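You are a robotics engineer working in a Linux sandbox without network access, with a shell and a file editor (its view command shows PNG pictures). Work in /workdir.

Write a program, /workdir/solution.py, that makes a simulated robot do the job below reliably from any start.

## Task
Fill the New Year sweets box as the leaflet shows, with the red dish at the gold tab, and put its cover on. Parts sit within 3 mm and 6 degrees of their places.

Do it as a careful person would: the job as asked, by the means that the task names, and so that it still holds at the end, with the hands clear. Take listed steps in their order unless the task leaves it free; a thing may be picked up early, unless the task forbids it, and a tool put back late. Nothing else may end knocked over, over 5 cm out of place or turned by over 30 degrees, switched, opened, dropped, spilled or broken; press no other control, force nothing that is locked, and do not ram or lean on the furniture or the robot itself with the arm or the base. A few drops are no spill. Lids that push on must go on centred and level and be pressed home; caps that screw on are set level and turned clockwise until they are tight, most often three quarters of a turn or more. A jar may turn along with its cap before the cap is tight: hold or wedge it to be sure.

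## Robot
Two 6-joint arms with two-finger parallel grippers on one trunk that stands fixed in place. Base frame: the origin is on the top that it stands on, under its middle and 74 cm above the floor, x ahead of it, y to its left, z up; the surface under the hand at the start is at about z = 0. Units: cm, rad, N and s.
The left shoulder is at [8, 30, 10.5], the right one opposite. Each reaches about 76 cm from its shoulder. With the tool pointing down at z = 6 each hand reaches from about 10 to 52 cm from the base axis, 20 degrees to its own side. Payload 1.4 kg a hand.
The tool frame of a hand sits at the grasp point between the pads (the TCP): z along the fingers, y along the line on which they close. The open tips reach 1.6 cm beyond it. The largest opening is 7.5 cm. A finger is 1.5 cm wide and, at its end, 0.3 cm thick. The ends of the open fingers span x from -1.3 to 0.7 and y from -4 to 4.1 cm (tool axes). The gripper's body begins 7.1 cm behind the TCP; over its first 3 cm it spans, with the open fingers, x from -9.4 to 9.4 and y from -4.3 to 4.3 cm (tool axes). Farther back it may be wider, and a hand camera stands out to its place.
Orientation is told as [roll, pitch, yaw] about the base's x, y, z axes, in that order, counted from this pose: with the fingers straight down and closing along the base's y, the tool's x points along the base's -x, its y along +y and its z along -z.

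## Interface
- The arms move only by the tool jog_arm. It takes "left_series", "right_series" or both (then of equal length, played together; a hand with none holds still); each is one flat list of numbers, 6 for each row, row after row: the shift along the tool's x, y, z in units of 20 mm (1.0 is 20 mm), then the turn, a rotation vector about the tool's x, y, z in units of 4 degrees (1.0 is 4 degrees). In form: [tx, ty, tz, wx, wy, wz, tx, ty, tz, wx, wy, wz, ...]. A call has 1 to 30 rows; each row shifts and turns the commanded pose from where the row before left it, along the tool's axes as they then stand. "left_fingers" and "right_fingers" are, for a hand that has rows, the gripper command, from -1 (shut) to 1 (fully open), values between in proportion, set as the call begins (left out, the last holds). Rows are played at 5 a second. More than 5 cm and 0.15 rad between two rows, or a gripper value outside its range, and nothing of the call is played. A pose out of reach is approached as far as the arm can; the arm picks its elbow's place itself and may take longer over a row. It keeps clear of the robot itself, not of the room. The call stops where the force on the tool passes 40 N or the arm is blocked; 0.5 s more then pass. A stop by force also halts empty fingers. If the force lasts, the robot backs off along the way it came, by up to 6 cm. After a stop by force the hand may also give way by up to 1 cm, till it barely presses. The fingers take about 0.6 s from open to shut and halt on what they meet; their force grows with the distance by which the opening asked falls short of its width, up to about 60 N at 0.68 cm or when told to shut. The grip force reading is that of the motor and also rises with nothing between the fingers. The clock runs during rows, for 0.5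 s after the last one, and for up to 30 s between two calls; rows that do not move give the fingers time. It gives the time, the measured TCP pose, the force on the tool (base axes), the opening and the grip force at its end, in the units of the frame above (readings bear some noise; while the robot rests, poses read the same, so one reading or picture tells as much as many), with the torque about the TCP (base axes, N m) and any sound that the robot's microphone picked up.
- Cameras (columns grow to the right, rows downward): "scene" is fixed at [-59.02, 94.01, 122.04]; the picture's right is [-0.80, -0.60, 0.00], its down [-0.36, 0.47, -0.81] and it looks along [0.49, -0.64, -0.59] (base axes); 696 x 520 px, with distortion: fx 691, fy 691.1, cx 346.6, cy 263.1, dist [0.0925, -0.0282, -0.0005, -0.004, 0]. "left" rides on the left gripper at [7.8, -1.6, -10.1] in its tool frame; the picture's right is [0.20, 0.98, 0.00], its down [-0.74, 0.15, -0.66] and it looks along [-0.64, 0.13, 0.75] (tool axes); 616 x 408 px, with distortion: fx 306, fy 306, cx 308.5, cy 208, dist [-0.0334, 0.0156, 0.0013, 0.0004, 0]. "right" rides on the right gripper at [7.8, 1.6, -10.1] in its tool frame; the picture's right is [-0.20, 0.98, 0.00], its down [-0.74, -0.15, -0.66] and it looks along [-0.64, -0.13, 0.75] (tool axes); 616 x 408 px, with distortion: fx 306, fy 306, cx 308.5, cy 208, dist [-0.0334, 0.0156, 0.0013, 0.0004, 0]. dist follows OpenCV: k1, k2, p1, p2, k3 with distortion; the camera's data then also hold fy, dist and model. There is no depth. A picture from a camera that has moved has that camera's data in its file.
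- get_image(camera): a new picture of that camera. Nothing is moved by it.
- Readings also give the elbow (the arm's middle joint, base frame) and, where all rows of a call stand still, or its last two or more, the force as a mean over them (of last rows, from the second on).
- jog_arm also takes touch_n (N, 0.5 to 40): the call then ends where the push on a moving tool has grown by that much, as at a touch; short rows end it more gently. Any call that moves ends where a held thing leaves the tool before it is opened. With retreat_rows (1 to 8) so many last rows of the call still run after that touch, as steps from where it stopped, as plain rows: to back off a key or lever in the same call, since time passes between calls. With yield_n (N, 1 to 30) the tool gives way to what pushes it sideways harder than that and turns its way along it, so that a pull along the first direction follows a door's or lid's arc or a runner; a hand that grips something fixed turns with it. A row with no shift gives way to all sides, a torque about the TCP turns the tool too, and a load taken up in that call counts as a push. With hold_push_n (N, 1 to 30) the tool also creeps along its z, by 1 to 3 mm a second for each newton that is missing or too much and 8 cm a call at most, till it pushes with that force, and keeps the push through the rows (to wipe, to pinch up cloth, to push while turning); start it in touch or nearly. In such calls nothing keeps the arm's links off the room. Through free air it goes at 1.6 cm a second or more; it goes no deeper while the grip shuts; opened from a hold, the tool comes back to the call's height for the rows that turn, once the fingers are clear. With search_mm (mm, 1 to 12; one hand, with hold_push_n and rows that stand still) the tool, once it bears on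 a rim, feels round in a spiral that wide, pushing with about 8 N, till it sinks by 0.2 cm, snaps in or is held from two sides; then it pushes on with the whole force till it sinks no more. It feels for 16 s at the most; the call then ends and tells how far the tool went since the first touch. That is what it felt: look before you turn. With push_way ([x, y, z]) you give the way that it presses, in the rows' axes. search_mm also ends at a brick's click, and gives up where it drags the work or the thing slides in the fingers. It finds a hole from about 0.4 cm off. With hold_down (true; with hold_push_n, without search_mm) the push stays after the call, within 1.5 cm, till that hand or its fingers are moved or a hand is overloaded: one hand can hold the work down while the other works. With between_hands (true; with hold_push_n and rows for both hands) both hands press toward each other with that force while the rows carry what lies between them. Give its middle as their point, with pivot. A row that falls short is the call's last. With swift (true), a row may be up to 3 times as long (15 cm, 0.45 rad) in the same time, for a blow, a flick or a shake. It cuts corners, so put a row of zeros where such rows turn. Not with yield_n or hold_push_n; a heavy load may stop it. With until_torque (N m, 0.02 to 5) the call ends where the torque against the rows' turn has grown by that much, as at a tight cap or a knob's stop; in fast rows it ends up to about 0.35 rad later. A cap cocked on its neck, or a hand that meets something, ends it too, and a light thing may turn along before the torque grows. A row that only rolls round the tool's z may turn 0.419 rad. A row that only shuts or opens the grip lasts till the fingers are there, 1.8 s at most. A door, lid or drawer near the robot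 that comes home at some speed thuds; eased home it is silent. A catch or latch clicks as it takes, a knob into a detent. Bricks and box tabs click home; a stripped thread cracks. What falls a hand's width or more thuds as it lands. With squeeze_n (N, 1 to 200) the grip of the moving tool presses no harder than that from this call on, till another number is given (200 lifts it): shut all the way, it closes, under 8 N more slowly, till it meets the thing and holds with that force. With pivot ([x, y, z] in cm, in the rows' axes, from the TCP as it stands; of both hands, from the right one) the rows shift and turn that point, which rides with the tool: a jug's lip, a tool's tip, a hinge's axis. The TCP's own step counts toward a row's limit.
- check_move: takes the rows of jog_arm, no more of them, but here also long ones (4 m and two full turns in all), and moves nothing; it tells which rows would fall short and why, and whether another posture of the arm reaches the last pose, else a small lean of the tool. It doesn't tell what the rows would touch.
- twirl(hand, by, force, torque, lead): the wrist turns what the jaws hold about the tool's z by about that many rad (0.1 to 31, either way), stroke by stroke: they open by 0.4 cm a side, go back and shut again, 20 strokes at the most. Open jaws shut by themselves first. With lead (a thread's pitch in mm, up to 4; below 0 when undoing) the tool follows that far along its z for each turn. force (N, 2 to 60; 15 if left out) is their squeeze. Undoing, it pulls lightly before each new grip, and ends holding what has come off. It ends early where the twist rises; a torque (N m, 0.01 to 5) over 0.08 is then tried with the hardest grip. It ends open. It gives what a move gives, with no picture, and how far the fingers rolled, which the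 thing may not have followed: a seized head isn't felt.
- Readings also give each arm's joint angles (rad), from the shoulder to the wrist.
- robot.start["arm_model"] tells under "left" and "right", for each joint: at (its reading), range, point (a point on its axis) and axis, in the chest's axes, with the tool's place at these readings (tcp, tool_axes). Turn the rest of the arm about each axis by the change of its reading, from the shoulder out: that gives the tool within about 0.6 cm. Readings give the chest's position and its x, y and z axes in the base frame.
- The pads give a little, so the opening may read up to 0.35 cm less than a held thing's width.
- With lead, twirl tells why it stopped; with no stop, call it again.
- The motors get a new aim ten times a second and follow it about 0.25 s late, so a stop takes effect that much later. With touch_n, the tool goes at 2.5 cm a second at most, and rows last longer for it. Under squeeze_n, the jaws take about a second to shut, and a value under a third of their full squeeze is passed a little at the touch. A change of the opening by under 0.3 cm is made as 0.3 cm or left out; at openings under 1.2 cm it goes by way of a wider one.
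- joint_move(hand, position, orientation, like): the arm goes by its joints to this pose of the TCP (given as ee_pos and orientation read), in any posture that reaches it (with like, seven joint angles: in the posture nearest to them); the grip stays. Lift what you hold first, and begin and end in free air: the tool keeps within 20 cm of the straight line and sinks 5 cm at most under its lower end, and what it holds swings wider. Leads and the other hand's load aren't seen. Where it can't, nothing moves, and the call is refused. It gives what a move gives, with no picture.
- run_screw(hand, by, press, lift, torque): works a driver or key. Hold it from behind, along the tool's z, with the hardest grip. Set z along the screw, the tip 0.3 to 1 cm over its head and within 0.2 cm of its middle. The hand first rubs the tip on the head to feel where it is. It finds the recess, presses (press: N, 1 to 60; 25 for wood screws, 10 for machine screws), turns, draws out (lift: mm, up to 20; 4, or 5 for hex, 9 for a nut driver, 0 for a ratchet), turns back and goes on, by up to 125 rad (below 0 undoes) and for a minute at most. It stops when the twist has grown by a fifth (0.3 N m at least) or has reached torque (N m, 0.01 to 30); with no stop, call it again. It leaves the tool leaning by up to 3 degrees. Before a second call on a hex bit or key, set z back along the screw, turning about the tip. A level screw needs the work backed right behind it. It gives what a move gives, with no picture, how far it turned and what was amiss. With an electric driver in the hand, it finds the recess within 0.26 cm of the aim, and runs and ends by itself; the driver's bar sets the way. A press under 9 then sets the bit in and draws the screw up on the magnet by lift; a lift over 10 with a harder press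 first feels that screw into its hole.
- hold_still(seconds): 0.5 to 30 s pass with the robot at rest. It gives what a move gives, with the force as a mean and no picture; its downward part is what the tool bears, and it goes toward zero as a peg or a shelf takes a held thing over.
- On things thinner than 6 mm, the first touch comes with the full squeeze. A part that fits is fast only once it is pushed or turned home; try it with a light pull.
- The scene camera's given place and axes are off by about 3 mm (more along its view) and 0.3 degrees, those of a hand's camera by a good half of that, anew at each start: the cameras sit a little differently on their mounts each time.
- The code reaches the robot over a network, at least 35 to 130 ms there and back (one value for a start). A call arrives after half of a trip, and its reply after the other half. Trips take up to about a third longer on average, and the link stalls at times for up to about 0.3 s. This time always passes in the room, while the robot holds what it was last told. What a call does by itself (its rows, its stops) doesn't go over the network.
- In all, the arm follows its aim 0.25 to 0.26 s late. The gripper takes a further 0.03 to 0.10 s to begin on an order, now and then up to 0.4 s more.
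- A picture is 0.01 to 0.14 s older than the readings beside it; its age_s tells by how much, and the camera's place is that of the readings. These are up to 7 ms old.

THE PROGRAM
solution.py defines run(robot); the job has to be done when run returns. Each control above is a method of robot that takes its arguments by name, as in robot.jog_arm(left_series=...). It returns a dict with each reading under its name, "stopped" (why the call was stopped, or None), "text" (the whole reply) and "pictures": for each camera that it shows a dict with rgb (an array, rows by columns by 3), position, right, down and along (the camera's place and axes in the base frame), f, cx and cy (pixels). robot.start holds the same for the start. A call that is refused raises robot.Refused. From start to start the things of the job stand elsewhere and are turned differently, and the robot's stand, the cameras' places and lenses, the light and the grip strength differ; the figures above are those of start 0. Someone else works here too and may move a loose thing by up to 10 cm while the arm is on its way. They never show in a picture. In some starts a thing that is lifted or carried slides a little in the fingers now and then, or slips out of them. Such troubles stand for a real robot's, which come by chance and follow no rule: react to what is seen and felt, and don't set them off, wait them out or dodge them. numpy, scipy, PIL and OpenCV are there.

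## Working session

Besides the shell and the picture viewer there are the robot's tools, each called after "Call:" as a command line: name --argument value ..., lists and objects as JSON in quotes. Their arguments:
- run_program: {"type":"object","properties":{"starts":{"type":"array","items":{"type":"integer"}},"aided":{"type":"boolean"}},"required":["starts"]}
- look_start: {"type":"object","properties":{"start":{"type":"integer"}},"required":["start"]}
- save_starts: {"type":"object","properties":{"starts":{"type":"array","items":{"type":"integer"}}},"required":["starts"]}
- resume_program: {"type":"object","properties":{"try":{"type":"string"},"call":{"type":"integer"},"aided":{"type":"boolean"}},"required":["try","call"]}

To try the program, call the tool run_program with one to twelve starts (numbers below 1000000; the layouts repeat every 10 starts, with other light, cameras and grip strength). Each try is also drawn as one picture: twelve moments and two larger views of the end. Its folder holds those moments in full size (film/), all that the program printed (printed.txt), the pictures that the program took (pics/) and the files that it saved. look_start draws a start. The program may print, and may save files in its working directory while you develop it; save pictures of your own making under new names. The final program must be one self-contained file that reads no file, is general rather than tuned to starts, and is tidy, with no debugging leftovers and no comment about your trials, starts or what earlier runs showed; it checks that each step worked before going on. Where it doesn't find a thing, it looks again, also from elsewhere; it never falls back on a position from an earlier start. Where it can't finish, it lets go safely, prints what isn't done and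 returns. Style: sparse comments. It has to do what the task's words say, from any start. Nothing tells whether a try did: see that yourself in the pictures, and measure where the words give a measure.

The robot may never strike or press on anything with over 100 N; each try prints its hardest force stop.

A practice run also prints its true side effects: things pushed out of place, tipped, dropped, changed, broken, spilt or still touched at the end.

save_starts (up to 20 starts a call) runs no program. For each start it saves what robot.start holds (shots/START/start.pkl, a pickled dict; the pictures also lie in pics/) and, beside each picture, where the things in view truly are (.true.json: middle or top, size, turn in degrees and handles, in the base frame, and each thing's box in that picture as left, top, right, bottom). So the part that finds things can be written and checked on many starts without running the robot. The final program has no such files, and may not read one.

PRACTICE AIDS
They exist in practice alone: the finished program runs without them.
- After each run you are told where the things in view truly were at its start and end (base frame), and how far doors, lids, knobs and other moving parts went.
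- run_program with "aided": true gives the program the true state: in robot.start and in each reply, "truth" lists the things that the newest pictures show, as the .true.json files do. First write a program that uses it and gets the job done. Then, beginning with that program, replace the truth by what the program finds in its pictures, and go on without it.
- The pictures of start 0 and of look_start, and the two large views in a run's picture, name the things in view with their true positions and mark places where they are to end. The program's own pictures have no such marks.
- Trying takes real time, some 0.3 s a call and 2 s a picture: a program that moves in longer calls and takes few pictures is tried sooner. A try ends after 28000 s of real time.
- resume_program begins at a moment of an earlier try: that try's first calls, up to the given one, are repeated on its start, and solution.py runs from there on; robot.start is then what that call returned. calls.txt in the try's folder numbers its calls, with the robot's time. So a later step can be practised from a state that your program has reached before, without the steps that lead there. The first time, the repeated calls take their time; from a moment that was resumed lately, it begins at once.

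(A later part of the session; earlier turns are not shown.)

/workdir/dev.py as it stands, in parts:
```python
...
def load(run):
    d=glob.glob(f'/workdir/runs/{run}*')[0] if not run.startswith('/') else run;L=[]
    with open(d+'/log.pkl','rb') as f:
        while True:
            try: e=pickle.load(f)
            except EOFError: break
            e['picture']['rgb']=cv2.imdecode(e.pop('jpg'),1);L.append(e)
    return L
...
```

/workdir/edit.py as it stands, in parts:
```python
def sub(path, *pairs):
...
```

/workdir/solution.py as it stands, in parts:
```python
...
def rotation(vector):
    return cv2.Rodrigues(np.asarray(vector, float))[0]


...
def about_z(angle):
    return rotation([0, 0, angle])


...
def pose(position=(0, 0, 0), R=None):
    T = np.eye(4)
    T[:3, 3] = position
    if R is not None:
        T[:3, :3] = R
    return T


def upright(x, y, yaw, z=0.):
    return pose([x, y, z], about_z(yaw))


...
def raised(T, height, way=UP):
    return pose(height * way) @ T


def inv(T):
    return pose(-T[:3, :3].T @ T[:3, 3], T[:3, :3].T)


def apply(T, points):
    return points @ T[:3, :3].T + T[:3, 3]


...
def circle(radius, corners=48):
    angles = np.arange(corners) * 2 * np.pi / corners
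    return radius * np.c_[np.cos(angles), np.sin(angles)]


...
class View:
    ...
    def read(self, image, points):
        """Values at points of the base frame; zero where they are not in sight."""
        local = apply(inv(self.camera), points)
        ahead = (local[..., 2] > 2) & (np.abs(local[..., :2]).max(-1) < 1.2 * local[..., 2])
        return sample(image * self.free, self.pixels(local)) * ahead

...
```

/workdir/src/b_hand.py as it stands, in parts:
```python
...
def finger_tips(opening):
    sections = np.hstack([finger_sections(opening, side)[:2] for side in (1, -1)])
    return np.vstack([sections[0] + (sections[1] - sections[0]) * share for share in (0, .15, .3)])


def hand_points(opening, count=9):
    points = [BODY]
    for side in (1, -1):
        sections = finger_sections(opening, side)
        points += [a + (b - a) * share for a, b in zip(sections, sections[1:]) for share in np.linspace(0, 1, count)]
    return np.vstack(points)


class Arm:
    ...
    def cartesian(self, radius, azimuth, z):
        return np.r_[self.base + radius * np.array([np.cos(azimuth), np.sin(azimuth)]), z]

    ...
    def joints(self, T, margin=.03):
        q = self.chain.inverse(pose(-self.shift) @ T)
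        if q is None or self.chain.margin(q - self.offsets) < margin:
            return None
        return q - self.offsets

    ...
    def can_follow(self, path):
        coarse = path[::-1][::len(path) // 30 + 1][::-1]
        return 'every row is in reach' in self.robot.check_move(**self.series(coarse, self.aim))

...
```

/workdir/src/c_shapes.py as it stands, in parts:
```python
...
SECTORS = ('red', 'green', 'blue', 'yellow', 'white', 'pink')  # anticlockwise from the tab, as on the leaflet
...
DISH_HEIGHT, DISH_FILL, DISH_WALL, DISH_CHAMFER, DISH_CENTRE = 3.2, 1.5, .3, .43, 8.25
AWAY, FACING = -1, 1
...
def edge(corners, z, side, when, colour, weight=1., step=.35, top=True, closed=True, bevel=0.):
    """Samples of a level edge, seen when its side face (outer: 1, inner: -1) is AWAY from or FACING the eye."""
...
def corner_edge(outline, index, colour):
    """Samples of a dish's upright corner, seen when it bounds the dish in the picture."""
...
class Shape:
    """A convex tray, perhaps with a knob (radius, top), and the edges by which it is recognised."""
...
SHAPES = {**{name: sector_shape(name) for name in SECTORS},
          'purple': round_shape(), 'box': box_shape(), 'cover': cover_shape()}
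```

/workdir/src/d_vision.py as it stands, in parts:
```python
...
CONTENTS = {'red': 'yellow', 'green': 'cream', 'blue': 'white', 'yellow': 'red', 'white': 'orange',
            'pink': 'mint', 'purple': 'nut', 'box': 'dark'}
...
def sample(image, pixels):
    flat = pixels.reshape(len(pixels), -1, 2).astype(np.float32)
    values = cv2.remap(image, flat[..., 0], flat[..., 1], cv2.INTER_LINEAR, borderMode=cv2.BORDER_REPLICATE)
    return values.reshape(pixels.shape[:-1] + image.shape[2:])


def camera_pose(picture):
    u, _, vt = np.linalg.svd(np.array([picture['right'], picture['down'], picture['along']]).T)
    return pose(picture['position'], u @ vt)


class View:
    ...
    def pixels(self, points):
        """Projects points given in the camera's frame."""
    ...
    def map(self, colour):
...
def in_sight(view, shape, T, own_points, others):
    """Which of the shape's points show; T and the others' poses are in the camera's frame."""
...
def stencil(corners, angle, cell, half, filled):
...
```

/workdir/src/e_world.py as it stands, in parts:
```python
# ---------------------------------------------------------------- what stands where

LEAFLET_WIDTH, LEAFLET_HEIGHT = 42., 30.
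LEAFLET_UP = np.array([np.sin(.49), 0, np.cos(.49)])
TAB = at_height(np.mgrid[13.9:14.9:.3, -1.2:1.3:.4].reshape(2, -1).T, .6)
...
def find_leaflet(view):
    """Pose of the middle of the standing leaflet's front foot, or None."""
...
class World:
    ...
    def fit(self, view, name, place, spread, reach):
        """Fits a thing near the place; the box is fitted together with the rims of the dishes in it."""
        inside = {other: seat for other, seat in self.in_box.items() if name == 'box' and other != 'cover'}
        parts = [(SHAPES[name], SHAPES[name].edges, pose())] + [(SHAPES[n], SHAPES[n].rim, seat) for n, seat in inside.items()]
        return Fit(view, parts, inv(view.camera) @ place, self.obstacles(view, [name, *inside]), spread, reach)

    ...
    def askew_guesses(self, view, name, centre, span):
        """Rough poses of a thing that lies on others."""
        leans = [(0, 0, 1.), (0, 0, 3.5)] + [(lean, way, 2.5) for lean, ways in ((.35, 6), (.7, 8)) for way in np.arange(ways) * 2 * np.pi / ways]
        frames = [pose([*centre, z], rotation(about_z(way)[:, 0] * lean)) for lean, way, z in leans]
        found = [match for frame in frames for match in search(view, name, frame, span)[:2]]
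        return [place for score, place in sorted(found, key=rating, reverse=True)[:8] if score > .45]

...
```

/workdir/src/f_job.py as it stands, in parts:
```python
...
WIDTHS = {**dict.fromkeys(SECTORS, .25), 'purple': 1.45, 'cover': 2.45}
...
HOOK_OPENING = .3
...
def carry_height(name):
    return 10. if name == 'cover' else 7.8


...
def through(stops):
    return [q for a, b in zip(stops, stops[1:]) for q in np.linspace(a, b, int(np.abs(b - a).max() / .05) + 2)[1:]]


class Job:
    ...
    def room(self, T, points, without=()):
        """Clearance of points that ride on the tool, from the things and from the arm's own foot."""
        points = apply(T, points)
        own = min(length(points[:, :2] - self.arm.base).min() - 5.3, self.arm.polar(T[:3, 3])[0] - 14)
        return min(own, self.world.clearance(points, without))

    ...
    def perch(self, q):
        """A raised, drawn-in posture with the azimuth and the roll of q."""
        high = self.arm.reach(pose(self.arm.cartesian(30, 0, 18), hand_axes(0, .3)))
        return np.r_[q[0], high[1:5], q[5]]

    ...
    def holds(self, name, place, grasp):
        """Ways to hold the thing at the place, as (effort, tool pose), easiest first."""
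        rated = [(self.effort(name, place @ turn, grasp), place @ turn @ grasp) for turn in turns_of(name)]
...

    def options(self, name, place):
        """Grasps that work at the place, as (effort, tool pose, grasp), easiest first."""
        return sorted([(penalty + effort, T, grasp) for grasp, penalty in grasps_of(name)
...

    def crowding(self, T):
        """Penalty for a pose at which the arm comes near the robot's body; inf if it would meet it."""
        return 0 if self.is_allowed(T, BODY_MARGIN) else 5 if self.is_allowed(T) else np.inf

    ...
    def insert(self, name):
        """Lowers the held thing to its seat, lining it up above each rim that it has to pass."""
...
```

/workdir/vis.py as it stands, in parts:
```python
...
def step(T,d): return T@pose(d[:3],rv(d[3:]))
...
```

```bash
cd /workdir && sed -n 1030,1330p solution.py
```

```text
def carry_height(name):
    return 10. if name == 'cover' else 7.8


def aim_of(name, place):
    return np.r_[place[:2, 3], 7. if name == 'cover' else 2.]


def hand_axes(yaw, tilt):
    return about_z(yaw) @ rotation([0, -tilt, 0]) @ FINGERS_DOWN


def corner_room(name, grasp):
    """How far the fingers, shut on one wall of a dish, stay from its other walls."""
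    if name not in SECTORS:
        return np.inf
    (normals, offsets), points = SHAPES[name].inner, apply(grasp, hand_points(DISH_WALL, 50))
    points = points[(points[:, 2] < DISH_HEIGHT) & (outside((normals, offsets), points) < .1)]
    others = np.abs(normals @ grasp[:2, 1]) < .8
    return -outside((normals[others], offsets[others]), points).max()


@functools.cache
def grasps_of(name):
    """Tool poses in the thing's frame, each with a penalty."""
    if name in SECTORS:
        wall = sector_outline(DISH_WALL / 2)
        walls = [(wall[-1], wall[0], (.33, .43, .57, .67), 0), (wall[0], wall[1], (.35, .55, .7), 1), (wall[-2], wall[-1], (.3, .45, .65), 1)]
        walls += [(wall[i], wall[i + 1], (.5,), 1.6) for i in range(2, 6)]
        bites = [(a + (b - a) * share, np.arctan2(*(b - a)[::-1]) + flip, penalty)
                 for a, b, shares, penalty in walls for share in shares for flip in (0, np.pi)]
    else:
        bites = [((0, 0), 0, 0)]
    grasps = []
    for (bite, yaw, penalty), tilt in itertools.product(bites, np.radians([-28, -14, 0, 10, 20, 28, 36, 43, 50, 57])):
        grasp = pose([*bite, 0], hand_axes(yaw, tilt)) @ pose(-BITE)
        tips = BOX_WALL - FLOOR + .27 if bite[0] > 3 else TIP_HEIGHTS[name]
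        grasp = raised(grasp, tips - apply(grasp, finger_sections(0, 1))[..., 2].min())
        room = corner_room(name, grasp)
        if room > .35 and SHAPES[name].clearance(apply(grasp, hand_points(OPENINGS[name] + .3)), with_knob=False) > .05:
            grasps.append((grasp, penalty + 2 * max(tilt, -2 * tilt) + .2 / room))
    return grasps


def slant(grasp):
    """Penalty for a grasp from which the hand camera sees too little of a part to seat it."""
    return 8 * max(0, lean_of(-grasp) - .45)


def turns_of(name):
    return [upright(0, 0, yaw) for yaw in ([0] if name in SECTORS else np.radians(np.arange(0, 360, 10)))]


def through(stops):
    return [q for a, b in zip(stops, stops[1:]) for q in np.linspace(a, b, int(np.abs(b - a).max() / .05) + 2)[1:]]


class Job:
    def __init__(self, robot):
        self.robot = robot
        self.arm = Arm(robot, 'right')
        self.world = World(robot, self.arm)
        self.failed, self.origin, self.in_doubt = [], None, False
        self.sweeps = itertools.cycle(SWEEPS)

    # ---- moving about

    def room(self, T, points, without=()):
        """Clearance of points that ride on the tool, from the things and from the arm's own foot."""
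        points = apply(T, points)
        own = min(length(points[:, :2] - self.arm.base).min() - 5.3, self.arm.polar(T[:3, 3])[0] - 14)
        return min(own, self.world.clearance(points, without))

    def is_clear(self, path):
        points, start = hand_points(self.arm.opening), self.arm.tool(self.arm.aim)
        if self.world.held:
            hull = SHAPES[self.world.held].hull
            points = np.vstack([points, apply(self.world.in_hand, np.vstack([hull, hull - SAG * UP]))])
        needed = min(.6, self.room(start, points) - .1)
        return all(self.room(self.arm.tool(q), points) > needed for q in path)

    def perch(self, q):
        """A raised, drawn-in posture with the azimuth and the roll of q."""
        high = self.arm.reach(pose(self.arm.cartesian(30, 0, 18), hand_axes(0, .3)))
        return np.r_[q[0], high[1:5], q[5]]

    def free_routes(self, goal):
        start = self.arm.q
        for stops in ([], [self.perch((start + goal) / 2)], [self.perch(start), self.perch(goal)]):
            yield through([start, *stops, goal])

    def is_allowed(self, T, margin=0.):
        """Whether the robot can take the pose, and come nearer to its foot by the margin, without meeting itself."""
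        arm = self.arm
        stops = [arm.joints(end) for end in (raised(T, 5.), T, raised(T, margin, arm.inward(T) - UP / 2))]
        return all(q is not None for q in stops) and arm.can_follow(through([arm.q, self.perch(arm.q), self.perch(stops[1]), *stops]))

    def level_routes(self, T, goal):
        """Paths on which the held thing stays level."""
        arm, start = self.arm, self.arm.tool(self.arm.aim)
        turn = (goal - arm.aim) @ [1, 0, 0, 0, 0, -1]
        turn += wrap(yaw_of(T @ inv(start)) - turn)
        rest = rotation_vector((about_z(turn) @ start[:3, :3]).T @ T[:3, :3])
        a, b = [np.r_[arm.polar(end[:3, 3]), end[2, 3]] for end in (start, T)]
        count = int(max(length(T[:3, 3] - start[:3, 3]) / 1.5, abs(turn) / .08, length(rest) / .05)) + 1
        for inward, upward in ((0, 0), (0, 2), (6, 0), (-6, 0), (6, 3), (-6, 3), (12, 0)):
            path = []
            for t in np.linspace(0, 1, count + 1)[1:]:
                place = a + (b - a) * t + np.array([-inward, 0, upward]) * min(1, 4 * t, 4 - 4 * t)
                path.append(arm.joints(pose(arm.cartesian(*place), about_z(turn * t) @ start[:3, :3] @ rotation(rest * t)), .005))
            if all(q is not None for q in path):
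                yield path

    def travel(self, T):
        goal = self.arm.joints(T, .005)
        if goal is None:
            return False
        for path in self.level_routes(T, goal) if self.world.held else self.free_routes(goal):
            if self.is_clear(path) and self.arm.can_follow(path):
                return self.arm.play(self.thinned(path), pace=2.2 if self.world.held else 4.)
        return False

    @staticmethod
    def thinned(path):
        return path[::-1][::2][::-1]

    def park_left_arm(self):
        left = Arm(self.robot, 'left')
        radius, azimuth = left.polar(left.reading[:3, 3])
        stops = [(radius, azimuth, 14.), (30., (azimuth + 1.4) / 2, 15.), (24., 1.4, 15.)]
        left.play([left.reach(pose(left.cartesian(*stop), hand_axes(stop[1], .15))) for stop in stops], pace=4.)

    # ---- looking

    def view_from(self, target, roll, distance=25., least_tilt=0.):
        """Moves so that the hand camera sees the target clear of the fingers."""
        (radius, azimuth), points = self.arm.polar(target), hand_points(self.arm.opening)
        for beyond, tilt, farther in itertools.product((0, 4, 8), np.arange(least_tilt, 1., .15), (0, 5, 10, -4)):
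            R = about_z(azimuth) @ rotation([0, -tilt, 0]) @ hand_axes(roll, 0)
            middle = self.arm.cartesian(radius + beyond, azimuth, target[2])
            T = pose(middle - R @ ((distance + farther) * SIGHT_LINE + self.world.mount[:3, 3]), R)
            if (self.arm.joints(T, .06) is not None and apply(T, points)[:, 2].min() > 8.5
                    and self.room(T, points) > 1.5 and self.travel(T)):
                return True
        return False

    def look_at(self, name):
        world = self.world
        return name in world.poses and any(self.view_from(aim_of(name, world.poses[name]), roll) and name in world.look(name)
                                           for roll in ROLLS)

    def sweep(self, name):
        """Looks all over the table, each time from other places."""
        azimuths, roll = next(self.sweeps)
        for radius, turn, order in ((26, roll - 1.5, 1), (50, roll, -1)):
            for azimuth in azimuths[::order]:
                if self.view_from(self.arm.cartesian(radius, azimuth, 2.), turn, 28.) and name in self.world.look(name):
                    return True
        return False

    def find(self, name):
        """Looks for a thing where it is thought to be, then where the scene camera suggests, then everywhere."""
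        if self.look_at(name):
            return
        self.world.sure.discard(name)
        self.world.overview([name], least=.4)
        if not (self.look_at(name) or self.sweep(name) or self.sweep(name)):
            raise Trouble(f'the {name} part is not to be found')

    def find_box(self):
        """Looks at the box from several sides, until the arm is calibrated on it and its tab is known."""
        world = self.world
        self.find('box')
        for roll, distance, tilt, aside in ((1.3, 25, 0, 0), (-1.3, 25, 0, 0), (0, 30, .4, 0), (-.6, 24, 0, -8), (1.9, 25, 0, 0),
                                            (-1.9, 25, 0, 0), (0, 22, 0, 8), (1.3, 22, 0, -8), (-1.3, 22, 0, -8)):
            if world.pictures < 5 or not world.oriented:
                if self.view_from(aim_of('box', world.poses['box']) + [aside, 0, 0], roll, distance, tilt):
                    world.look('box')
        if not world.oriented:
            raise Trouble('the gold tab is not to be found')

    def survey(self):
        world = self.world
        self.park_left_arm()
        self.arm.grip(OPENINGS['red'])
        world.overview(SHAPES)
        self.find_box()
        for name in sorted(STEPS, key=lambda name: name not in world.poses):
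            if name not in world.sure:
                with contextlib.suppress(Trouble):
                    self.find(name)

    def inspect(self):
        """Looks over the parts in the box. Returns whether all of them are still in their places."""
        world = self.world
        seated = set(world.in_box)
        unproven = set(seated)
        for roll in ROLLS[:3]:
            if unproven and self.view_from(aim_of('box', world.poses['box']), roll, 31.):
                unproven -= set(world.look('box', *unproven)) & set(world.in_box)
        for name in unproven:
            world.in_box.pop(name, None)
            self.find(name)
        world.seen, self.in_doubt = {}, not seated <= set(world.in_box)
        return not self.in_doubt

    # ---- planning

    def effort(self, name, place, grasp):
        """How awkward it is to hold the thing at this place and to lift it; inf if it cannot be done."""
        T = place @ grasp
        ends = [self.arm.joints(T, .05)]
        ends.append(None if ends[0] is None else self.arm.joints(raised(T, max(4.5, carry_height(name) - 1.8 - place[2, 3]))))
        if ends[1] is None:
            return np.inf
        room = min(self.room(T, hand_points(OPENINGS[name] + .3), [name]), self.room(T, finger_tips(WIDTHS[name]), [name]) + .15)
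        if room < .25:
            return np.inf
        stretch = max(0, .55 - ends[1][2]) + abs(ends[0][4] - np.pi / 2) / 2
        failures = sum(length(difference(T, other) * [1, 1, 1, 6, 6, 6]) < 1.5 for other in self.failed)
        return .1 / min(self.arm.chain.margin(q) for q in ends) + .4 / room + 3 * stretch + 2 * failures

    def holds(self, name, place, grasp):
        """Ways to hold the thing at the place, as (effort, tool pose), easiest first."""
        rated = [(self.effort(name, place @ turn, grasp), place @ turn @ grasp) for turn in turns_of(name)]
        return sorted([pair for pair in rated if pair[0] < np.inf], key=rating)

    def options(self, name, place):
        """Grasps that work at the place, as (effort, tool pose, grasp), easiest first."""
        return sorted([(penalty + effort, T, grasp) for grasp, penalty in grasps_of(name)
                       for effort, T in self.holds(name, place, grasp)[:1]], key=rating)

    def crowding(self, T):
        """Penalty for a pose at which the arm comes near the robot's body; inf if it would meet it."""
        return 0 if self.is_allowed(T, BODY_MARGIN) else 5 if self.is_allowed(T) else np.inf

    def easiest(self, moves):
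        """The easiest of the moves (effort, tool pose to take, tool pose to leave, spot) that the robot allows."""
        best = np.inf, None, None, None
        for effort, take, leave, spot in sorted(moves, key=rating)[:12]:
            if effort < best[0] and self.is_allowed(take):
                best = min(best, (effort + self.crowding(leave), take, leave, spot), key=rating)
        return best

    def plan(self, name, aside=False):
        """The tool pose to take the thing with, and a spot on the table if it is not to go straight into the box."""
        here, seat = self.world.poses[name], self.world.poses['box'] @ seat_of(name)
        picks = self.options(name, here)
        best = self.easiest([(taking + leaving + slant(grasp), take, leave, None) for taking, take, grasp in picks
                             if not aside for leaving, leave in self.holds(name, seat, grasp)[:1]])
        if best[0] > 4.5:
            finals, staged = [(0, grasp) for _, _, grasp in picks[:1]], []
            if not aside:
                finals = [(effort + slant(grasp) + self.crowding(T), grasp) for effort, T, grasp in self.options(name, seat)[:6]]
                finals = sorted(finals, key=rating)[:4]
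            for spot in itertools.islice(self.free_spots(name, here), 200):
                last = min((final + effort for final, grasp in finals for effort, _ in self.holds(name, spot, grasp)[:1]), default=np.inf)
                if last < best[0] - 1:
                    way = .05 * length((spot - here)[:2, 3])
                    staged += [(way + taking + leaving + last, take, leave, spot) for taking, take, grasp in picks[:8]
                               for leaving, leave in self.holds(name, spot, grasp)[:1]]
            staged = self.easiest(staged)
            best = staged if staged[0] < np.inf else best
        if best[0] == np.inf:
            raise Trouble('there is no way to take it')
        return best[1], best[3]

    def free_spots(self, name, near):
        """Free places on the table, within the spread of the things, nearest first."""
        world = self.world
        table = cv2.convexHull(np.array([self.arm.base, *[stay.place[:2] for stay in world.history]], np.float32))
        spots = [self.arm.cartesian(radius, azimuth, 0) for radius in range(23, 48, 3) for azimuth in np.arange(-2, 1.3, 3 / radius)]
        for spot in sorted(spots, key=lambda spot: length(spot - near[:3, 3])):
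            if cv2.pointPolygonTest(table, (spot[0], spot[1]), True) > -2:
                for turn in np.radians(np.arange(0, 360, 30)) if name in SECTORS else [0]:
                    place = upright(*spot[:2], yaw_of(near) + turn)
                    if world.room_at(name, place) > 1.8:
                        yield place

    # ---- handling

    def pick(self, name, T):
        """Takes the thing with the tool pose T and lifts it. Returns False if it has to be planned anew."""
        arm, world = self.arm, self.world
        planned, way = world.poses[name], world.poses[name][:3, 2]
        arm.grip(OPENINGS[name])
        self.failed.append(T)
        if not self.travel(raised(T, 4.5, way)):
            raise Trouble('there is no way to it')
        if name not in world.look(name):
            raise Trouble('it is not in sight')
        place, grasp = turned_like(name, world.seen[name], planned), inv(planned) @ T
        change = difference(planned, place)
        if length(change[:3]) > 1.2 or length(change[3:]) > .15 or self.effort(name, place, grasp) == np.inf:
            return False
        T, way = place @ grasp, place[:3, 2]
        if not arm.arrive(raised(T, 2.4, way), .15, 2) or arm.lower(T, 1.3, way) > .5:
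            raise Trouble('the fingers did not get down to it')
        world.in_hand = taken = inv(arm.tool()) @ place
        world.handled.add(name)
        world.stays.pop(name, None)
```

```bash
cd /workdir && sed -n 1330,1620p solution.py
```

```text
        world.stays.pop(name, None)
        world.in_box.pop(name, None)
        arm.grip(0)
        if abs(arm.opening - WIDTHS[name]) > .2 + .15 * WIDTHS[name] or arm.opening < .08:
            raise Trouble('the fingers did not shut on it')
        world.held, self.origin = name, place
        self.failed.pop()
        arm.rise(max(2., carry_height(name) - apply(place, SHAPES[name].hull)[:, 2].min()))
        if name not in world.look() and name not in world.look():
            raise Trouble('it does not show in the hand')
        slide = offset(name, taken, world.in_hand)
        if slide[2] < -.5 or length(slide[3:]) > .2:
            raise Trouble('it has slid in the fingers')
        return True

    def hooks(self, name):
        """Tool poses with the fingertips just behind the near wall of a dish."""
        arm, place = self.arm, self.world.poses[name]
        radius, azimuth = arm.polar(place[:3, 3])
        for tilt, beyond in itertools.product(np.radians([35, 45, 52, 58, 63]), np.arange(-4, 2, .3)):
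            tip = arm.cartesian(radius + beyond, azimuth, 2.3)
            T = pose(tip, about_z(azimuth) @ rotation([0, -tilt, 0]) @ hand_axes(-np.pi / 2, 0)) @ pose([-.2, 0, -1.6])
            if (outside(SHAPES[name].inner, apply(inv(place), tip[None]))[0] < 0 and self.room(T, hand_points(HOOK_OPENING, 30)) > .3
                    and arm.joints(T) is not None and arm.joints(raised(T, 3.5)) is not None):
                yield T

    def draw_near(self, name):
        """Pulls a dish that stands too far off to be grasped toward the arm."""
        arm, world = self.arm, self.world
        arm.grip(HOOK_OPENING)
        T, place = next(self.hooks(name), None), world.poses[name]
        if T is None or not self.travel(raised(T, 3.5)):
            raise Trouble('it is out of reach')
        world.look(name)
        if length((world.poses[name] - place)[:2, 3]) > 1:
            return
        inward = arm.inward(place)
        points = np.vstack([hand_points(HOOK_OPENING), apply(inv(T) @ raised(place, 1.), SHAPES[name].hull)])
        pulls = list(itertools.takewhile(lambda pull: self.room(raised(T, pull, inward), points, [name]) > .3, range(1, 12)))
        if not pulls or not arm.arrive(raised(T, 2.), .3, 2) or arm.lower(T) > .7:
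            raise Trouble('it cannot be drawn near')
        arm.play([arm.reach(raised(T, pull, inward)) - arm.lag for pull in pulls], pace=.7)
        arm.rise(4.)
        world.poses[name] = raised(place, pulls[-1], inward)
        world.stays.pop(name, None)
        self.find(name)

    def tool_for(self, name, place):
        """The tool pose that brings the held thing to the place; round things keep their present turn."""
        return turned_like(name, place, self.arm.tool() @ self.world.in_hand) @ inv(self.world.in_hand)

    def carry(self, name, place):
        """Brings the held thing over the place."""
        holds = [T for _, T in self.holds(name, place, inv(self.world.in_hand))[:6]]
        T = self.tool_for(name, place)
        if not holds and self.arm.joints(T, .015) is not None and self.room(T, hand_points(OPENINGS[name]), [name]) > 0:
            holds = [T]
        return any(self.is_allowed(T, margin) and self.travel(raised(T, carry_height(name) - less - place[2, 3]))
                   for less, margin in ((0, BODY_MARGIN), (0, 0), (1.5, 0)) for T in holds)

    def release(self):
        arm, world = self.arm, self.world
        name, world.held = world.held, None
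        world.poses[name] = arm.tool() @ world.in_hand
        arm.grip(OPENINGS[name])
        arm.rise(5.)

    def set_down(self, name, spot):
        if not self.carry(name, spot):
            return False
        self.world.look()
        if self.world.room_at(name, spot) < .5:
            return False
        T = self.tool_for(name, spot)
        self.arm.arrive(raised(T, 1.5), .3, 1)
        if self.arm.lower(raised(T, -.2)) > 1.:
            self.arm.rise(3.)
            return False
        self.release()
        self.world.look(name)
        return True

    def spot_box(self):
        """Looks for the box with a thing in the hand, if need be from higher up and from the sides."""
        world, start = self.world, self.arm.tool()
        for shift in ((0, 0, 0), (0, 0, 7), (9, 0, 7), (0, 9, 7), (-9, 0, 7), (0, -9, 7)):
            if (not any(shift) or self.travel(pose(shift) @ start)) and 'box' in world.look('box') and world.oriented:
                return
        world.oriented = False
        raise Trouble('the box does not show')

    def sight(self, name):
        """How far the held thing is from its seat."""
        world = self.world
        for _ in range(2):
            seen = world.look('box')
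            if 'box' in seen and name in seen and world.oriented:
                miss = offset(name, seen['box'] @ seat_of(name), seen[name])
                if length(miss[:2]) < 2.5 and abs(miss[5]) < .3:
                    return miss
        raise Trouble('it does not show over its seat')

    def hover(self, name):
        """Brings the held thing over its seat, wherever the box stands by now."""
        world, seat = self.world, seat_of(name)
        for _ in range(4):
            if not self.carry(name, world.poses['box'] @ seat):
                raise Trouble('there is no way to carry it')
            self.spot_box()
            miss = offset(name, world.seen['box'] @ seat, world.poses[name])
            if length(miss[:2]) < 1.5 and abs(miss[5]) < .2:
                return

    def seat_tool(self, name, level):
        """The tool pose that has the held thing straight over its seat, with its foot at the level."""
        seat = seat_of(name)
        return raised(self.tool_for(name, self.world.seen['box'] @ seat), level - seat[2, 3])

    def line_up(self, name, level, tolerance, straight_down=False):
        for attempt in range(5):
            if straight_down and attempt == 0:
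                self.arm.lower(self.seat_tool(name, level), 1.2)
            else:
                self.arm.arrive(self.seat_tool(name, level), .1, 3)
            miss = self.sight(name)
            if length(miss[:2]) + 3 * abs(miss[5]) < tolerance + .02 * attempt:
                return

    def insert(self, name):
        """Lowers the held thing to its seat, lining it up above each rim that it has to pass."""
        world, floor, (upper, lower) = self.world, seat_of(name)[2, 3], LEVELS[name]
        self.hover(name)
        self.line_up(name, *upper)
        for attempt in range(6):
            self.line_up(name, *lower, straight_down=attempt == 0)
            self.arm.lower(self.seat_tool(name, floor - .12))
            miss = self.sight(name)
            if miss[2] < .4 + .04 * attempt and length(miss[:2]) < (.5 if name == 'cover' else .16 + .04 * attempt):
                self.release()
                world.stays['box'] = Stay(world.poses['box'])
                world.look('box', name)
                return True
            self.arm.rise(max(.5, lower[0] + .5 - floor - miss[2]))
        return False

    def free_hand(self):
        """Puts down what is held, if possible on a free spot, and lifts the hand."""
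        arm, world = self.arm, self.world
        name = world.held
        try:
            if name:
                low = apply(arm.tool() @ world.in_hand, SHAPES[name].hull)[:, 2].min()
                if low < carry_height(name) - 1:
                    arm.rise(carry_height(name) - low)
                spots = (spot for spot in self.free_spots(name, self.origin) if self.holds(name, spot, inv(world.in_hand)))
                if not any(self.set_down(name, spot) for spot in itertools.islice(spots, 8)):
                    arm.lower(raised(arm.tool(), -carry_height(name) - 1))
                    self.release()
                return
        except Slipped:
            pass
        self.let_go()

    def let_go(self):
        arm, world = self.arm, self.world
        if world.held:
            world.poses[world.held] = arm.tool() @ world.in_hand
        name, world.held, arm.gripping = world.held, None, False
        if arm.opening > .08:
            arm.grip(max(arm.opening, OPENINGS[name] if name else arm.opening + 1.5 * (arm.opening < 1.9)))
        arm.rise(np.clip(14 - arm.tool()[2, 3], 3, 8))

    def transfer(self, name, aside=False):
        """Moves the part to its seat, or to a spot on the table on the way there."""
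        T, spot = self.plan(name, aside)
        if self.pick(name, T):
            if not (self.insert(name) if spot is None else self.set_down(name, spot)):
                raise Trouble('it did not go down to its place')
            if spot is None and name not in self.world.in_box:
                self.world.seen, self.in_doubt = {}, True

    def advance(self, name):
        """One attempt to bring the part nearer to its seat. What lies loose on the box is dealt with first."""
        world = self.world
        if not world.oriented:
            self.find_box()
        uncertain = world.loose() | ({name} if self.failed or name not in world.sure else set())
        for other in sorted(uncertain - set(world.seen)):
            self.find(other)
        if name in world.in_box:
            return
        topmost = world.topmost_on_box()
        if not topmost and (self.in_doubt or name == 'cover') and not self.inspect():
            return
        moved = topmost or name
        if moved != 'cover' and not topmost and not self.options(moved, world.poses[moved]):
            self.draw_near(moved)
            return
        self.transfer(moved, aside=moved != name or topmost == 'cover')

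    def centre_cover(self, tolerance):
        """Looks at the seated cover from above. Returns whether it is centred; if not, it is set anew."""
        world, misses = self.world, []
        for roll in ROLLS:
            if len(misses) < 2 and self.view_from(aim_of('cover', world.poses['cover']), roll, 27.):
                seen = world.look('box', 'cover')
                if 'box' in seen and 'cover' in seen:
                    misses.append((seen['cover'] - seen['box'] @ seat_of('cover'))[:2, 3])
        if not misses or 'cover' not in world.in_box:
            raise Trouble('the cover does not show on the box')
        if length(np.mean(misses, 0)) < tolerance:
            return True
        self.transfer('cover')
        return False

    def assemble(self):
        world, attempts = self.world, collections.Counter()
        while True:
            name = next((name for name in STEPS if name not in world.in_box), None)
            attempts[name] += 1
            if attempts[name] == 1:
                self.failed = []
            if attempts[name] > 14:
                raise Trouble(f'the {name} part would not go in' if name else 'the cover may be off centre')
            try:
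                if name:
                    self.advance(name)
                elif self.centre_cover(.14 + .03 * attempts[name]):
                    return
            except Trouble as trouble:
                if isinstance(trouble, Slipped):
                    self.let_go()
                else:
                    self.free_hand()
                world.seen, self.in_doubt = {}, True

    def withdraw(self):
        if self.world.held or self.arm.gripping:
            self.free_hand()
        if not self.travel(self.arm.tool(self.perch(self.arm.q))):
            self.arm.rise(8.)


def run(robot):
    job = Job(robot)
    try:
        job.survey()
        job.assemble()
    except (Trouble, robot.Refused) as trouble:
        print(f'Stopped: {trouble}. Not in place:', ', '.join(name for name in STEPS if name not in job.world.in_box))
    job.withdraw()
```

```bash
cd /workdir && sed -n 730,782p solution.py; python3 -m pyflakes solution.py 2>&1 | head; python3 - <<'E'
import ast,re,collections
src=open('/workdir/solution.py').read()
t=ast.parse(src)
names=collections.Counter(re.findall(r'[A-Za-z_][A-Za-z_0-9]*',src))
for n in ast.walk(t):
    if isinstance(n,(ast.FunctionDef,ast.ClassDef)) and names[n.name]<2: print('unused def',n.name)
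    if isinstance(n,ast.Name) and isinstance(n.ctx,ast.Store) and names[n.id]<2: print('unused name',n.id,n.lineno)
    if isinstance(n,ast.Attribute) and isinstance(n.ctx,ast.Store) and names[n.attr]<2: print('unused attr',n.attr,n.lineno)
    if isinstance(n,ast.arg) and names[n.arg]<2: print('unused arg',n.arg,n.lineno)
for f in ast.walk(t):
    if isinstance(f,ast.FunctionDef):
        st={n.id for n in ast.walk(f) if isinstance(n,ast.Name) and isinstance(n.ctx,ast.Store)}|{a.arg for a in f.args.args}
        ld={n.id for n in ast.walk(f) if isinstance(n,ast.Name) and isinstance(n.ctx,ast.Load)}
        u=st-ld-{'_','self'}
        if u: print(f.name,u)
L=src.split('\n')
print([ (i+1,len(l)) for i,l in enumerate(L) if len(l)>130])
E
grep -n '#dbg' src/*.py | wc -l; grep -n 'open(\|pickle\|truth\|debug\|print(' solution.py
```

```text
    both = covariance[np.ix_(bound, bound)] + np.diag(np.square([.1, .005, .005]))
    return nudged(T, covariance[:, bound] @ np.linalg.solve(both, miss))


class Stay:
    """A thing's time at one place on the table, with its sightings by the hand camera."""

    def __init__(self, place, anchor=None):
        self.place, self.anchor, self.sightings = np.r_[place[:2, 3], yaw_of(place)], anchor, []


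class World:
    """Keeps the things' poses and calibrates the arm on them.

    A thing stands on the table (stays), is seated (in_box), is held, or else lies askew.
    """

    def __init__(self, robot, arm):
        self.robot, self.arm = robot, arm
        self.given_mount = inv(arm.reading) @ camera_pose(robot.start['pictures'][arm.side])
        self.mount_error = np.zeros(6)
        self.poses, self.stays, self.history, self.in_box, self.seen = {}, {}, [], {}, {}
        self.sure, self.handled, self.oriented, self.pictures = set(), set(), False, 0
        self.held, self.in_hand, self.leaflet = None, None, None

    @property
    def mount(self):
        return nudged(self.given_mount, self.mount_error)

    def overview(self, names, least=.82):
        """Rough places from the scene camera."""
        picture = self.robot.get_image(camera='scene')['pictures']['scene']
        view = View(picture, camera_pose(picture))
        if self.leaflet is None:
            self.leaflet = find_leaflet(view)
        for name in names:
            score, place = search(view, name, pose([32, -28, 0]), (40, 62))[0]
            if score > least:
                self.poses[name] = place
                self.stays[name] = Stay(place, anchor=place[:2, 3].copy())

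    def clearance(self, points, without=()):
        gaps = [points[:, 2].min()]
        gaps += [SHAPES[name].clearance(apply(inv(place), points)) for name, place in self.poses.items()
                 if name not in without and name != self.held]
        if self.leaflet is not None:
            gaps.append(leaflet_clearance(apply(inv(self.leaflet), points)) - 1.2)
        return min(gaps)

    def room_at(self, name, place):
        """How far a part that is set down at the place stays from the other things and from the box's tab."""
        points, tab = apply(raised(place, 2.), SHAPES[name].hull), apply(self.poses['box'], TAB.mean(0))
        return min(self.clearance(points, [name]), length((points - tab)[:, :2]).min() - TAB_RADIUS)
python3.13: No module named pyflakes
unused def run
[(160, 133), (412, 149), (852, 133), (858, 146), (892, 137), (956, 143), (960, 134), (994, 131), (1057, 142), (1125, 134), (1286, 138), (1301, 133), (1352, 133)]
30
1579:        print(f'Stopped: {trouble}. Not in place:', ', '.join(name for name in STEPS if name not in job.world.in_box))
```

```bash
cd /workdir && cat check.py; ls shots | head -40; ls shots/3 shots/3/pics 2>/dev/null; grep -n '.\{126,\}' solution.py
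```

```text
"""check.py: reads 'truly, at the end' lines on stdin or from file and prints seat errors"""
import re,sys,numpy as np
N={'ginger dish':0,'lotus seed dish':1,'coconut dish':2,'melon seed dish':3,'kumquat dish':4,'winter melon dish':5}
for line in sys.stdin:
    T={m[0].strip():(np.array(eval(m[1])),float(m[2])) for m in re.findall(r'([a-z ]+) middle (\[[^]]*\]), turned (-?[\d.]+)',line)}
    if 'lacquer sweets box' not in T: continue
    c,y=T['lacquer sweets box'];a=np.radians(y-90);c=c[:2]-.9*np.array([np.cos(a),np.sin(a)]);out=[]
    for n,k in N.items():
        b=a+k*np.pi/3;p,t=T[n];out.append(f"{np.linalg.norm(p[:2]-c-8.25*np.array([np.cos(b),np.sin(b)]))*10:.1f}/{(t+90-np.degrees(b)+180)%360-180:.0f}/{p[2]}")
    for n in('peanut dish','sweets box cover'): out.append(f"{np.linalg.norm(T[n][0][:2]-c)*10:.1f}/{T[n][0][2]}")
    print(*out)
0
1
10
11
12
13
14
15
16
17
18
19
2
3
4
5
6
7
8
9
shots/3:
pics
start.pkl

shots/3/pics:
000_left.json
000_left.png
000_left.true.json
000_right.json
000_right.png
000_right.true.json
000_scene.json
000_scene.png
000_scene.true.json
160:FINGER = np.array([[1.6, -.5, .9, .25, .25], [-1.27, -2.75, .78, .4, .66], [-5.45, -6.2, .75, .9, 2.4], [-7.1, -9.4, .75, 1.2, 2.4]])
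408:    return Shape(outer, inner, DISH_HEIGHT, DISH_FILL, edges + [corner_edge(outer, index, colour) for index in (0, 1, -2, -1)])
412:    edges = dish_edges(circle(4., 72), circle(3.68, 72), circle(4. - DISH_CHAMFER, 72), 3., 'purple') + [edge(circle(.775, 20), 5., 1, AWAY, 'gold')]
420:             edge(flange, FLANGE, 1, FACING, 'box', .15, step=.7, top=False), edge(flange, 1.17, 1, AWAY, 'box', .5, step=.7),
642:        lines = [circle(radius) for radius in {'box': (12.5, 8.5, 14.8), 'cover': (9, 1, 4), 'purple': (3.85, 2.2, 4.8)}[name]]
644:    return cell, half, {angle: [stencil(line, angle, cell, half, i == 1) for i, line in enumerate(lines)] for angle in angles}
650:    xs, ys = [cell * np.arange(-int(reach / cell) - half, int(reach / cell) + half + 1) for reach in np.broadcast_to(span, 2)]
813:        parts = [(SHAPES[name], SHAPES[name].edges, pose())] + [(SHAPES[n], SHAPES[n].rim, seat) for n, seat in inside.items()]
852:        found = [upright(*place[:2, 3], yaw + turn) for place in found for turn in (0, .35, -.35, .7, -.7)[:5 if self.in_box else 3]]
858:        leans = [(0, 0, 1.), (0, 0, 3.5)] + [(lean, way, 2.5) for lean, ways in ((.35, 6), (.7, 8)) for way in np.arange(ways) * 2 * np.pi / ways]
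892:            fits += [self.fit(view, name, guess, (2, 2, 2, .25, .25, .3), 1.2) for guess in self.askew_guesses(view, name, centre, span)]
956:        marks = [('gold', TAB)] + [(CONTENTS[name], apply(seat, SHAPES[name].sweets)) for name, seat in self.in_box.items() if name in SECTORS]
960:            return np.mean(sample(view.map(colour), view.pixels(apply(T, points))) * in_sight(view, SHAPES['box'], T, points, others))
994:            arm.offsets, arm.shift, self.mount_error = arm.offsets + step[:6], arm.shift + step[6:9], self.mount_error + step[9:15]
1057:        walls = [(wall[-1], wall[0], (.33, .43, .57, .67), 0), (wall[0], wall[1], (.35, .55, .7), 1), (wall[-2], wall[-1], (.3, .45, .65), 1)]
1125:        return all(q is not None for q in stops) and arm.can_follow(through([arm.q, self.perch(arm.q), self.perch(stops[1]), *stops]))
1139:                path.append(arm.joints(pose(arm.cartesian(*place), about_z(turn * t) @ start[:3, :3] @ rotation(rest * t)), .005))
1203:        for roll, distance, tilt, aside in ((1.3, 25, 0, 0), (-1.3, 25, 0, 0), (0, 30, .4, 0), (-.6, 24, 0, -8), (1.9, 25, 0, 0),
1242:        ends.append(None if ends[0] is None else self.arm.joints(raised(T, max(4.5, carry_height(name) - 1.8 - place[2, 3]))))
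1245:        room = min(self.room(T, hand_points(OPENINGS[name] + .3), [name]), self.room(T, finger_tips(WIDTHS[name]), [name]) + .15)
1283:                finals = [(effort + slant(grasp) + self.crowding(T), grasp) for effort, T, grasp in self.options(name, seat)[:6]]
1286:                last = min((final + effort for final, grasp in finals for effort, _ in self.holds(name, spot, grasp)[:1]), default=np.inf)
1301:        spots = [self.arm.cartesian(radius, azimuth, 0) for radius in range(23, 48, 3) for azimuth in np.arange(-2, 1.3, 3 / radius)]
1352:            if (outside(SHAPES[name].inner, apply(inv(place), tip[None]))[0] < 0 and self.room(T, hand_points(HOOK_OPENING, 30)) > .3
```

```bash
cd /workdir && python3 - <<'E'
import pickle,numpy as np,cv2,importlib.util
spec=importlib.util.spec_from_file_location('s','solution.py');S=importlib.util.module_from_spec(spec);spec.loader.exec_module(S)
tiles=[]
for k in list(range(10))+[13,17]:
    st=pickle.load(open(f'shots/{k}/start.pkl','rb'));p=st['pictures']['scene']
    v=S.View(p,S.camera_pose(p));L=S.find_leaflet(v)
    ys,zs=np.meshgrid(np.linspace(22,-22,440),np.linspace(31,-1,320))
    pts=ys[...,None]*np.array([0,1,0])+zs[...,None]*S.LEAFLET_UP
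    px=v.pixels(S.apply(S.inv(v.camera)@L,pts)).astype(np.float32)
    t=cv2.remap(p['rgb'],px[...,0],px[...,1],cv2.INTER_CUBIC);cv2.putText(t,str(k),(5,25),0,.8,(0,0,255),2);tiles.append(t)
cv2.imwrite('/tmp/leaf.png',np.vstack([np.hstack(tiles[i:i+4]) for i in (0,4,8)])[...,::-1])
E
python3 - <<'E'
import sys; sys.path.insert(0,'/workdir')
import os; os.chdir('/workdir')
from edit import sub
sub('b_hand.py',
("FINGER = np.array([[1.6, -.5, .9, .25, .25], [-1.27, -2.75, .78, .4, .66], [-5.45, -6.2, .75, .9, 2.4], [-7.1, -9.4, .75, 1.2, 2.4]])",
"FINGER = np.array([[1.6, -.5, .9, .25, .25], [-1.27, -2.75, .78, .4, .66],\n                   [-5.45, -6.2, .75, .9, 2.4], [-7.1, -9.4, .75, 1.2, 2.4]])"))
sub('c_shapes.py',
("    return Shape(outer, inner, DISH_HEIGHT, DISH_FILL, edges + [corner_edge(outer, index, colour) for index in (0, 1, -2, -1)])",
"    edges += [corner_edge(outer, index, colour) for index in (0, 1, -2, -1)]\n    return Shape(outer, inner, DISH_HEIGHT, DISH_FILL, edges)"),
(", 3., 'purple') + [edge(circle(.775, 20), 5., 1, AWAY, 'gold')]",
", 3., 'purple')\n    edges.append(edge(circle(.775, 20), 5., 1, AWAY, 'gold'))"),
("step=.7, top=False), edge(flange, 1.17,","step=.7, top=False),\n             edge(flange, 1.17,"))
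sub('d_vision.py',
("        lines = [circle(radius) for radius in {'box': (12.5, 8.5, 14.8), 'cover': (9, 1, 4), 'purple': (3.85, 2.2, 4.8)}[name]]",
"        radii = {'box': (12.5, 8.5, 14.8), 'cover': (9, 1, 4), 'purple': (3.85, 2.2, 4.8)}[name]\n        lines = [circle(radius) for radius in radii]"),
("    return cell, half, {angle: [stencil(line, angle, cell, half, i == 1) for i, line in enumerate(lines)] for angle in angles}",
"    return cell, half, {angle: [stencil(line, angle, cell, half, i == 1) for i, line in enumerate(lines)]\n                        for angle in angles}"),
("    xs, ys = [cell * np.arange(-int(reach / cell) - half, int(reach / cell) + half + 1) for reach in np.broadcast_to(span, 2)]",
"    counts = [int(reach / cell) + half for reach in np.broadcast_to(span, 2)]\n    xs, ys = [cell * np.arange(-count, count + 1) for count in counts]"))
sub('e_world.py',
("# ---------------------------------------------------------------- what stands where","\n\n# ---------------------------------------------------------------- what stands where"),
("pose())] + [(SHAPES[n], SHAPES[n].rim, seat) for n, seat in inside.items()]","pose())]\n        parts += [(SHAPES[dish], SHAPES[dish].rim, seat) for dish, seat in inside.items()]"),
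("        found = [upright(*place[:2, 3], yaw + turn) for place in found for turn in (0, .35, -.35, .7, -.7)[:5 if self.in_box else 3]]",
"        turns = (0, .35, -.35, .7, -.7)[:5 if self.in_box else 3]\n        found = [upright(*place[:2, 3], yaw + turn) for place in found for turn in turns]"),
("(0, 0, 3.5)] + [(lean, way, 2.5)","(0, 0, 3.5)]\n        leans += [(lean, way, 2.5)"),
("            fits += [self.fit(view, name, guess, (2, 2, 2, .25, .25, .3), 1.2) for guess in self.askew_guesses(view, name, centre, span)]",
"            guesses = self.askew_guesses(view, name, centre, span)\n            fits += [self.fit(view, name, guess, (2, 2, 2, .25, .25, .3), 1.2) for guess in guesses]"),
("[('gold', TAB)] + [(CONTENTS[name], apply(seat, SHAPES[name].sweets)) for name, seat in self.in_box.items() if name in SECTORS]",
"[('gold', TAB)] + [(CONTENTS[name], apply(seat, SHAPES[name].sweets))\n                                   for name, seat in self.in_box.items() if name in SECTORS]"),
("            return np.mean(sample(view.map(colour), view.pixels(apply(T, points))) * in_sight(view, SHAPES['box'], T, points, others))",
"            shown = in_sight(view, SHAPES['box'], T, points, others)\n            return np.mean(sample(view.map(colour), view.pixels(apply(T, points))) * shown)"),
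("            arm.offsets, arm.shift, self.mount_error = arm.offsets + step[:6], arm.shift + step[6:9], self.mount_error + step[9:15]",
"            arm.offsets, arm.shift = arm.offsets + step[:6], arm.shift + step[6:9]\n            self.mount_error = self.mount_error + step[9:15]"))
sub('f_job.py',
("(.35, .55, .7), 1), (wall[-2], wall[-1]","(.35, .55, .7), 1),\n                 (wall[-2], wall[-1]"),
("        return all(q is not None for q in stops) and arm.can_follow(through([arm.q, self.perch(arm.q), self.perch(stops[1]), *stops]))",
"        return (all(q is not None for q in stops)\n                and arm.can_follow(through([arm.q, self.perch(arm.q), self.perch(stops[1]), *stops])))"),
("                path.append(arm.joints(pose(arm.cartesian(*place), about_z(turn * t) @ start[:3, :3] @ rotation(rest * t)), .005))",
"                R = about_z(turn * t) @ start[:3, :3] @ rotation(rest * t)\n                path.append(arm.joints(pose(arm.cartesian(*place), R), .005))"),
("(0, 30, .4, 0), (-.6, 24, 0, -8), (1.9, 25, 0, 0),\n                                            (-1.9, 25, 0, 0), (0, 22, 0, 8), (1.3, 22, 0, -8), (-1.3, 22, 0, -8)):",
"(0, 30, .4, 0),\n                                            (-.6, 24, 0, -8), (1.9, 25, 0, 0), (-1.9, 25, 0, 0),\n                                            (0, 22, 0, 8), (1.3, 22, 0, -8), (-1.3, 22, 0, -8)):"),
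("        ends.append(None if ends[0] is None else self.arm.joints(raised(T, max(4.5, carry_height(name) - 1.8 - place[2, 3]))))",
"        lift = max(4.5, carry_height(name) - 1.8 - place[2, 3])\n        ends.append(None if ends[0] is None else self.arm.joints(raised(T, lift)))"),
("[name]), self.room(T, finger_tips(WIDTHS[name]), [name]) + .15)","[name]),\n                   self.room(T, finger_tips(WIDTHS[name]), [name]) + .15)"),
("self.crowding(T), grasp) for effort, T, grasp in self.options(name, seat)[:6]]","self.crowding(T), grasp)\n                          for effort, T, grasp in self.options(name, seat)[:6]]"),
("for effort, _ in self.holds(name, spot, grasp)[:1]), default=np.inf)","for effort, _ in self.holds(name, spot, grasp)[:1]),\n                           default=np.inf)"),
("for radius in range(23, 48, 3) for azimuth in np.arange(-2, 1.3, 3 / radius)]","for radius in range(23, 48, 3)\n                 for azimuth in np.arange(-2, 1.3, 3 / radius)]"),
("tip[None]))[0] < 0 and self.room(T, hand_points(HOOK_OPENING, 30)) > .3\n","tip[None]))[0] < 0\n                    and self.room(T, hand_points(HOOK_OPENING, 30)) > .3\n"))
E
tail -25 src/f_job.py; cat src/z_debug.py
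```

```text
            except Trouble as trouble:
                debug('SLIPPED' if isinstance(trouble, Slipped) else 'TROUBLE', name, trouble)  #dbg
                if isinstance(trouble, Slipped):
                    self.let_go()
                else:
                    self.free_hand()
                world.seen, self.in_doubt = {}, True

    def withdraw(self):
        if self.world.held or self.arm.gripping:
            self.free_hand()
        if not self.travel(self.arm.tool(self.perch(self.arm.q))):
            self.arm.rise(8.)


def run(robot):
    job = Job(robot)
    try:
        job.survey()
        debug('cal', np.degrees(job.arm.offsets), job.arm.shift, job.world.mount_error[:3], np.degrees(job.world.mount_error[3:]))  #dbg
        for n, T in job.world.poses.items(): debug(n, T[:2, 3], np.degrees(yaw_of(T)))  #dbg
        job.assemble()
    except (Trouble, robot.Refused) as trouble:
        print(f'Stopped: {trouble}. Not in place:', ', '.join(name for name in STEPS if name not in job.world.in_box))
    job.withdraw()
import pickle, time
LOG = []
np.set_printoptions(precision=2, suppress=True, linewidth=220)
ROBOT = []
def debug(*a):
    with open('debug.txt', 'a') as f: print(*[round(float(x), 2) if isinstance(x, (float, np.floating)) else x for x in a], file=f)
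def log_view(view, q, fits, w=None):
    e = dict(picture={k: v for k, v in view.picture.items() if k != 'rgb'}, camera=view.camera, q=q)
    e['jpg'] = cv2.imencode('.png', view.picture['rgb'])[1]
    e['fits'] = {n: (f.pose, f.quality, f.count, f.expected) for n, f in fits.items()}
    if w:
        e.update(opening=w.arm.opening, poses=dict(w.poses), sure=set(w.sure), held=w.held, in_hand=w.in_hand, in_box=dict(w.in_box), cal=np.r_[w.arm.offsets, w.arm.shift, w.mount_error], mount=w.mount, leaflet=w.leaflet, n=w.pictures)
        debug('LOOK', len(LOG), 't', w.arm.reply['clock'], 'tcp', w.arm.tool(q)[:3, 3], ' '.join(f'{n}:{f.quality:.2f}/{f.count:.0f}' for n, f in fits.items()))
    LOG.append(e)
    with open('log.pkl', 'ab') as f: pickle.dump(e, f)
import sys, types
def _register():
    m = types.ModuleType(__name__); m.__dict__.update(globals()); sys.modules[__name__] = m
def save_state(job, tag):
    _register()
    robot = job.robot
    job.robot = job.arm.robot = job.world.robot = None
    pickle.dump(job, open(f'state_{tag}.pkl', 'wb'))
    job.robot = job.arm.robot = job.world.robot = robot
    debug('STATE', tag, 'clock', job.arm.reply['clock'], 'pictures', job.world.pictures)
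def load_state(robot, path):
    _register()
    job = pickle.load(open(path, 'rb'))
    job.robot = job.arm.robot = job.world.robot = robot
    return job
```

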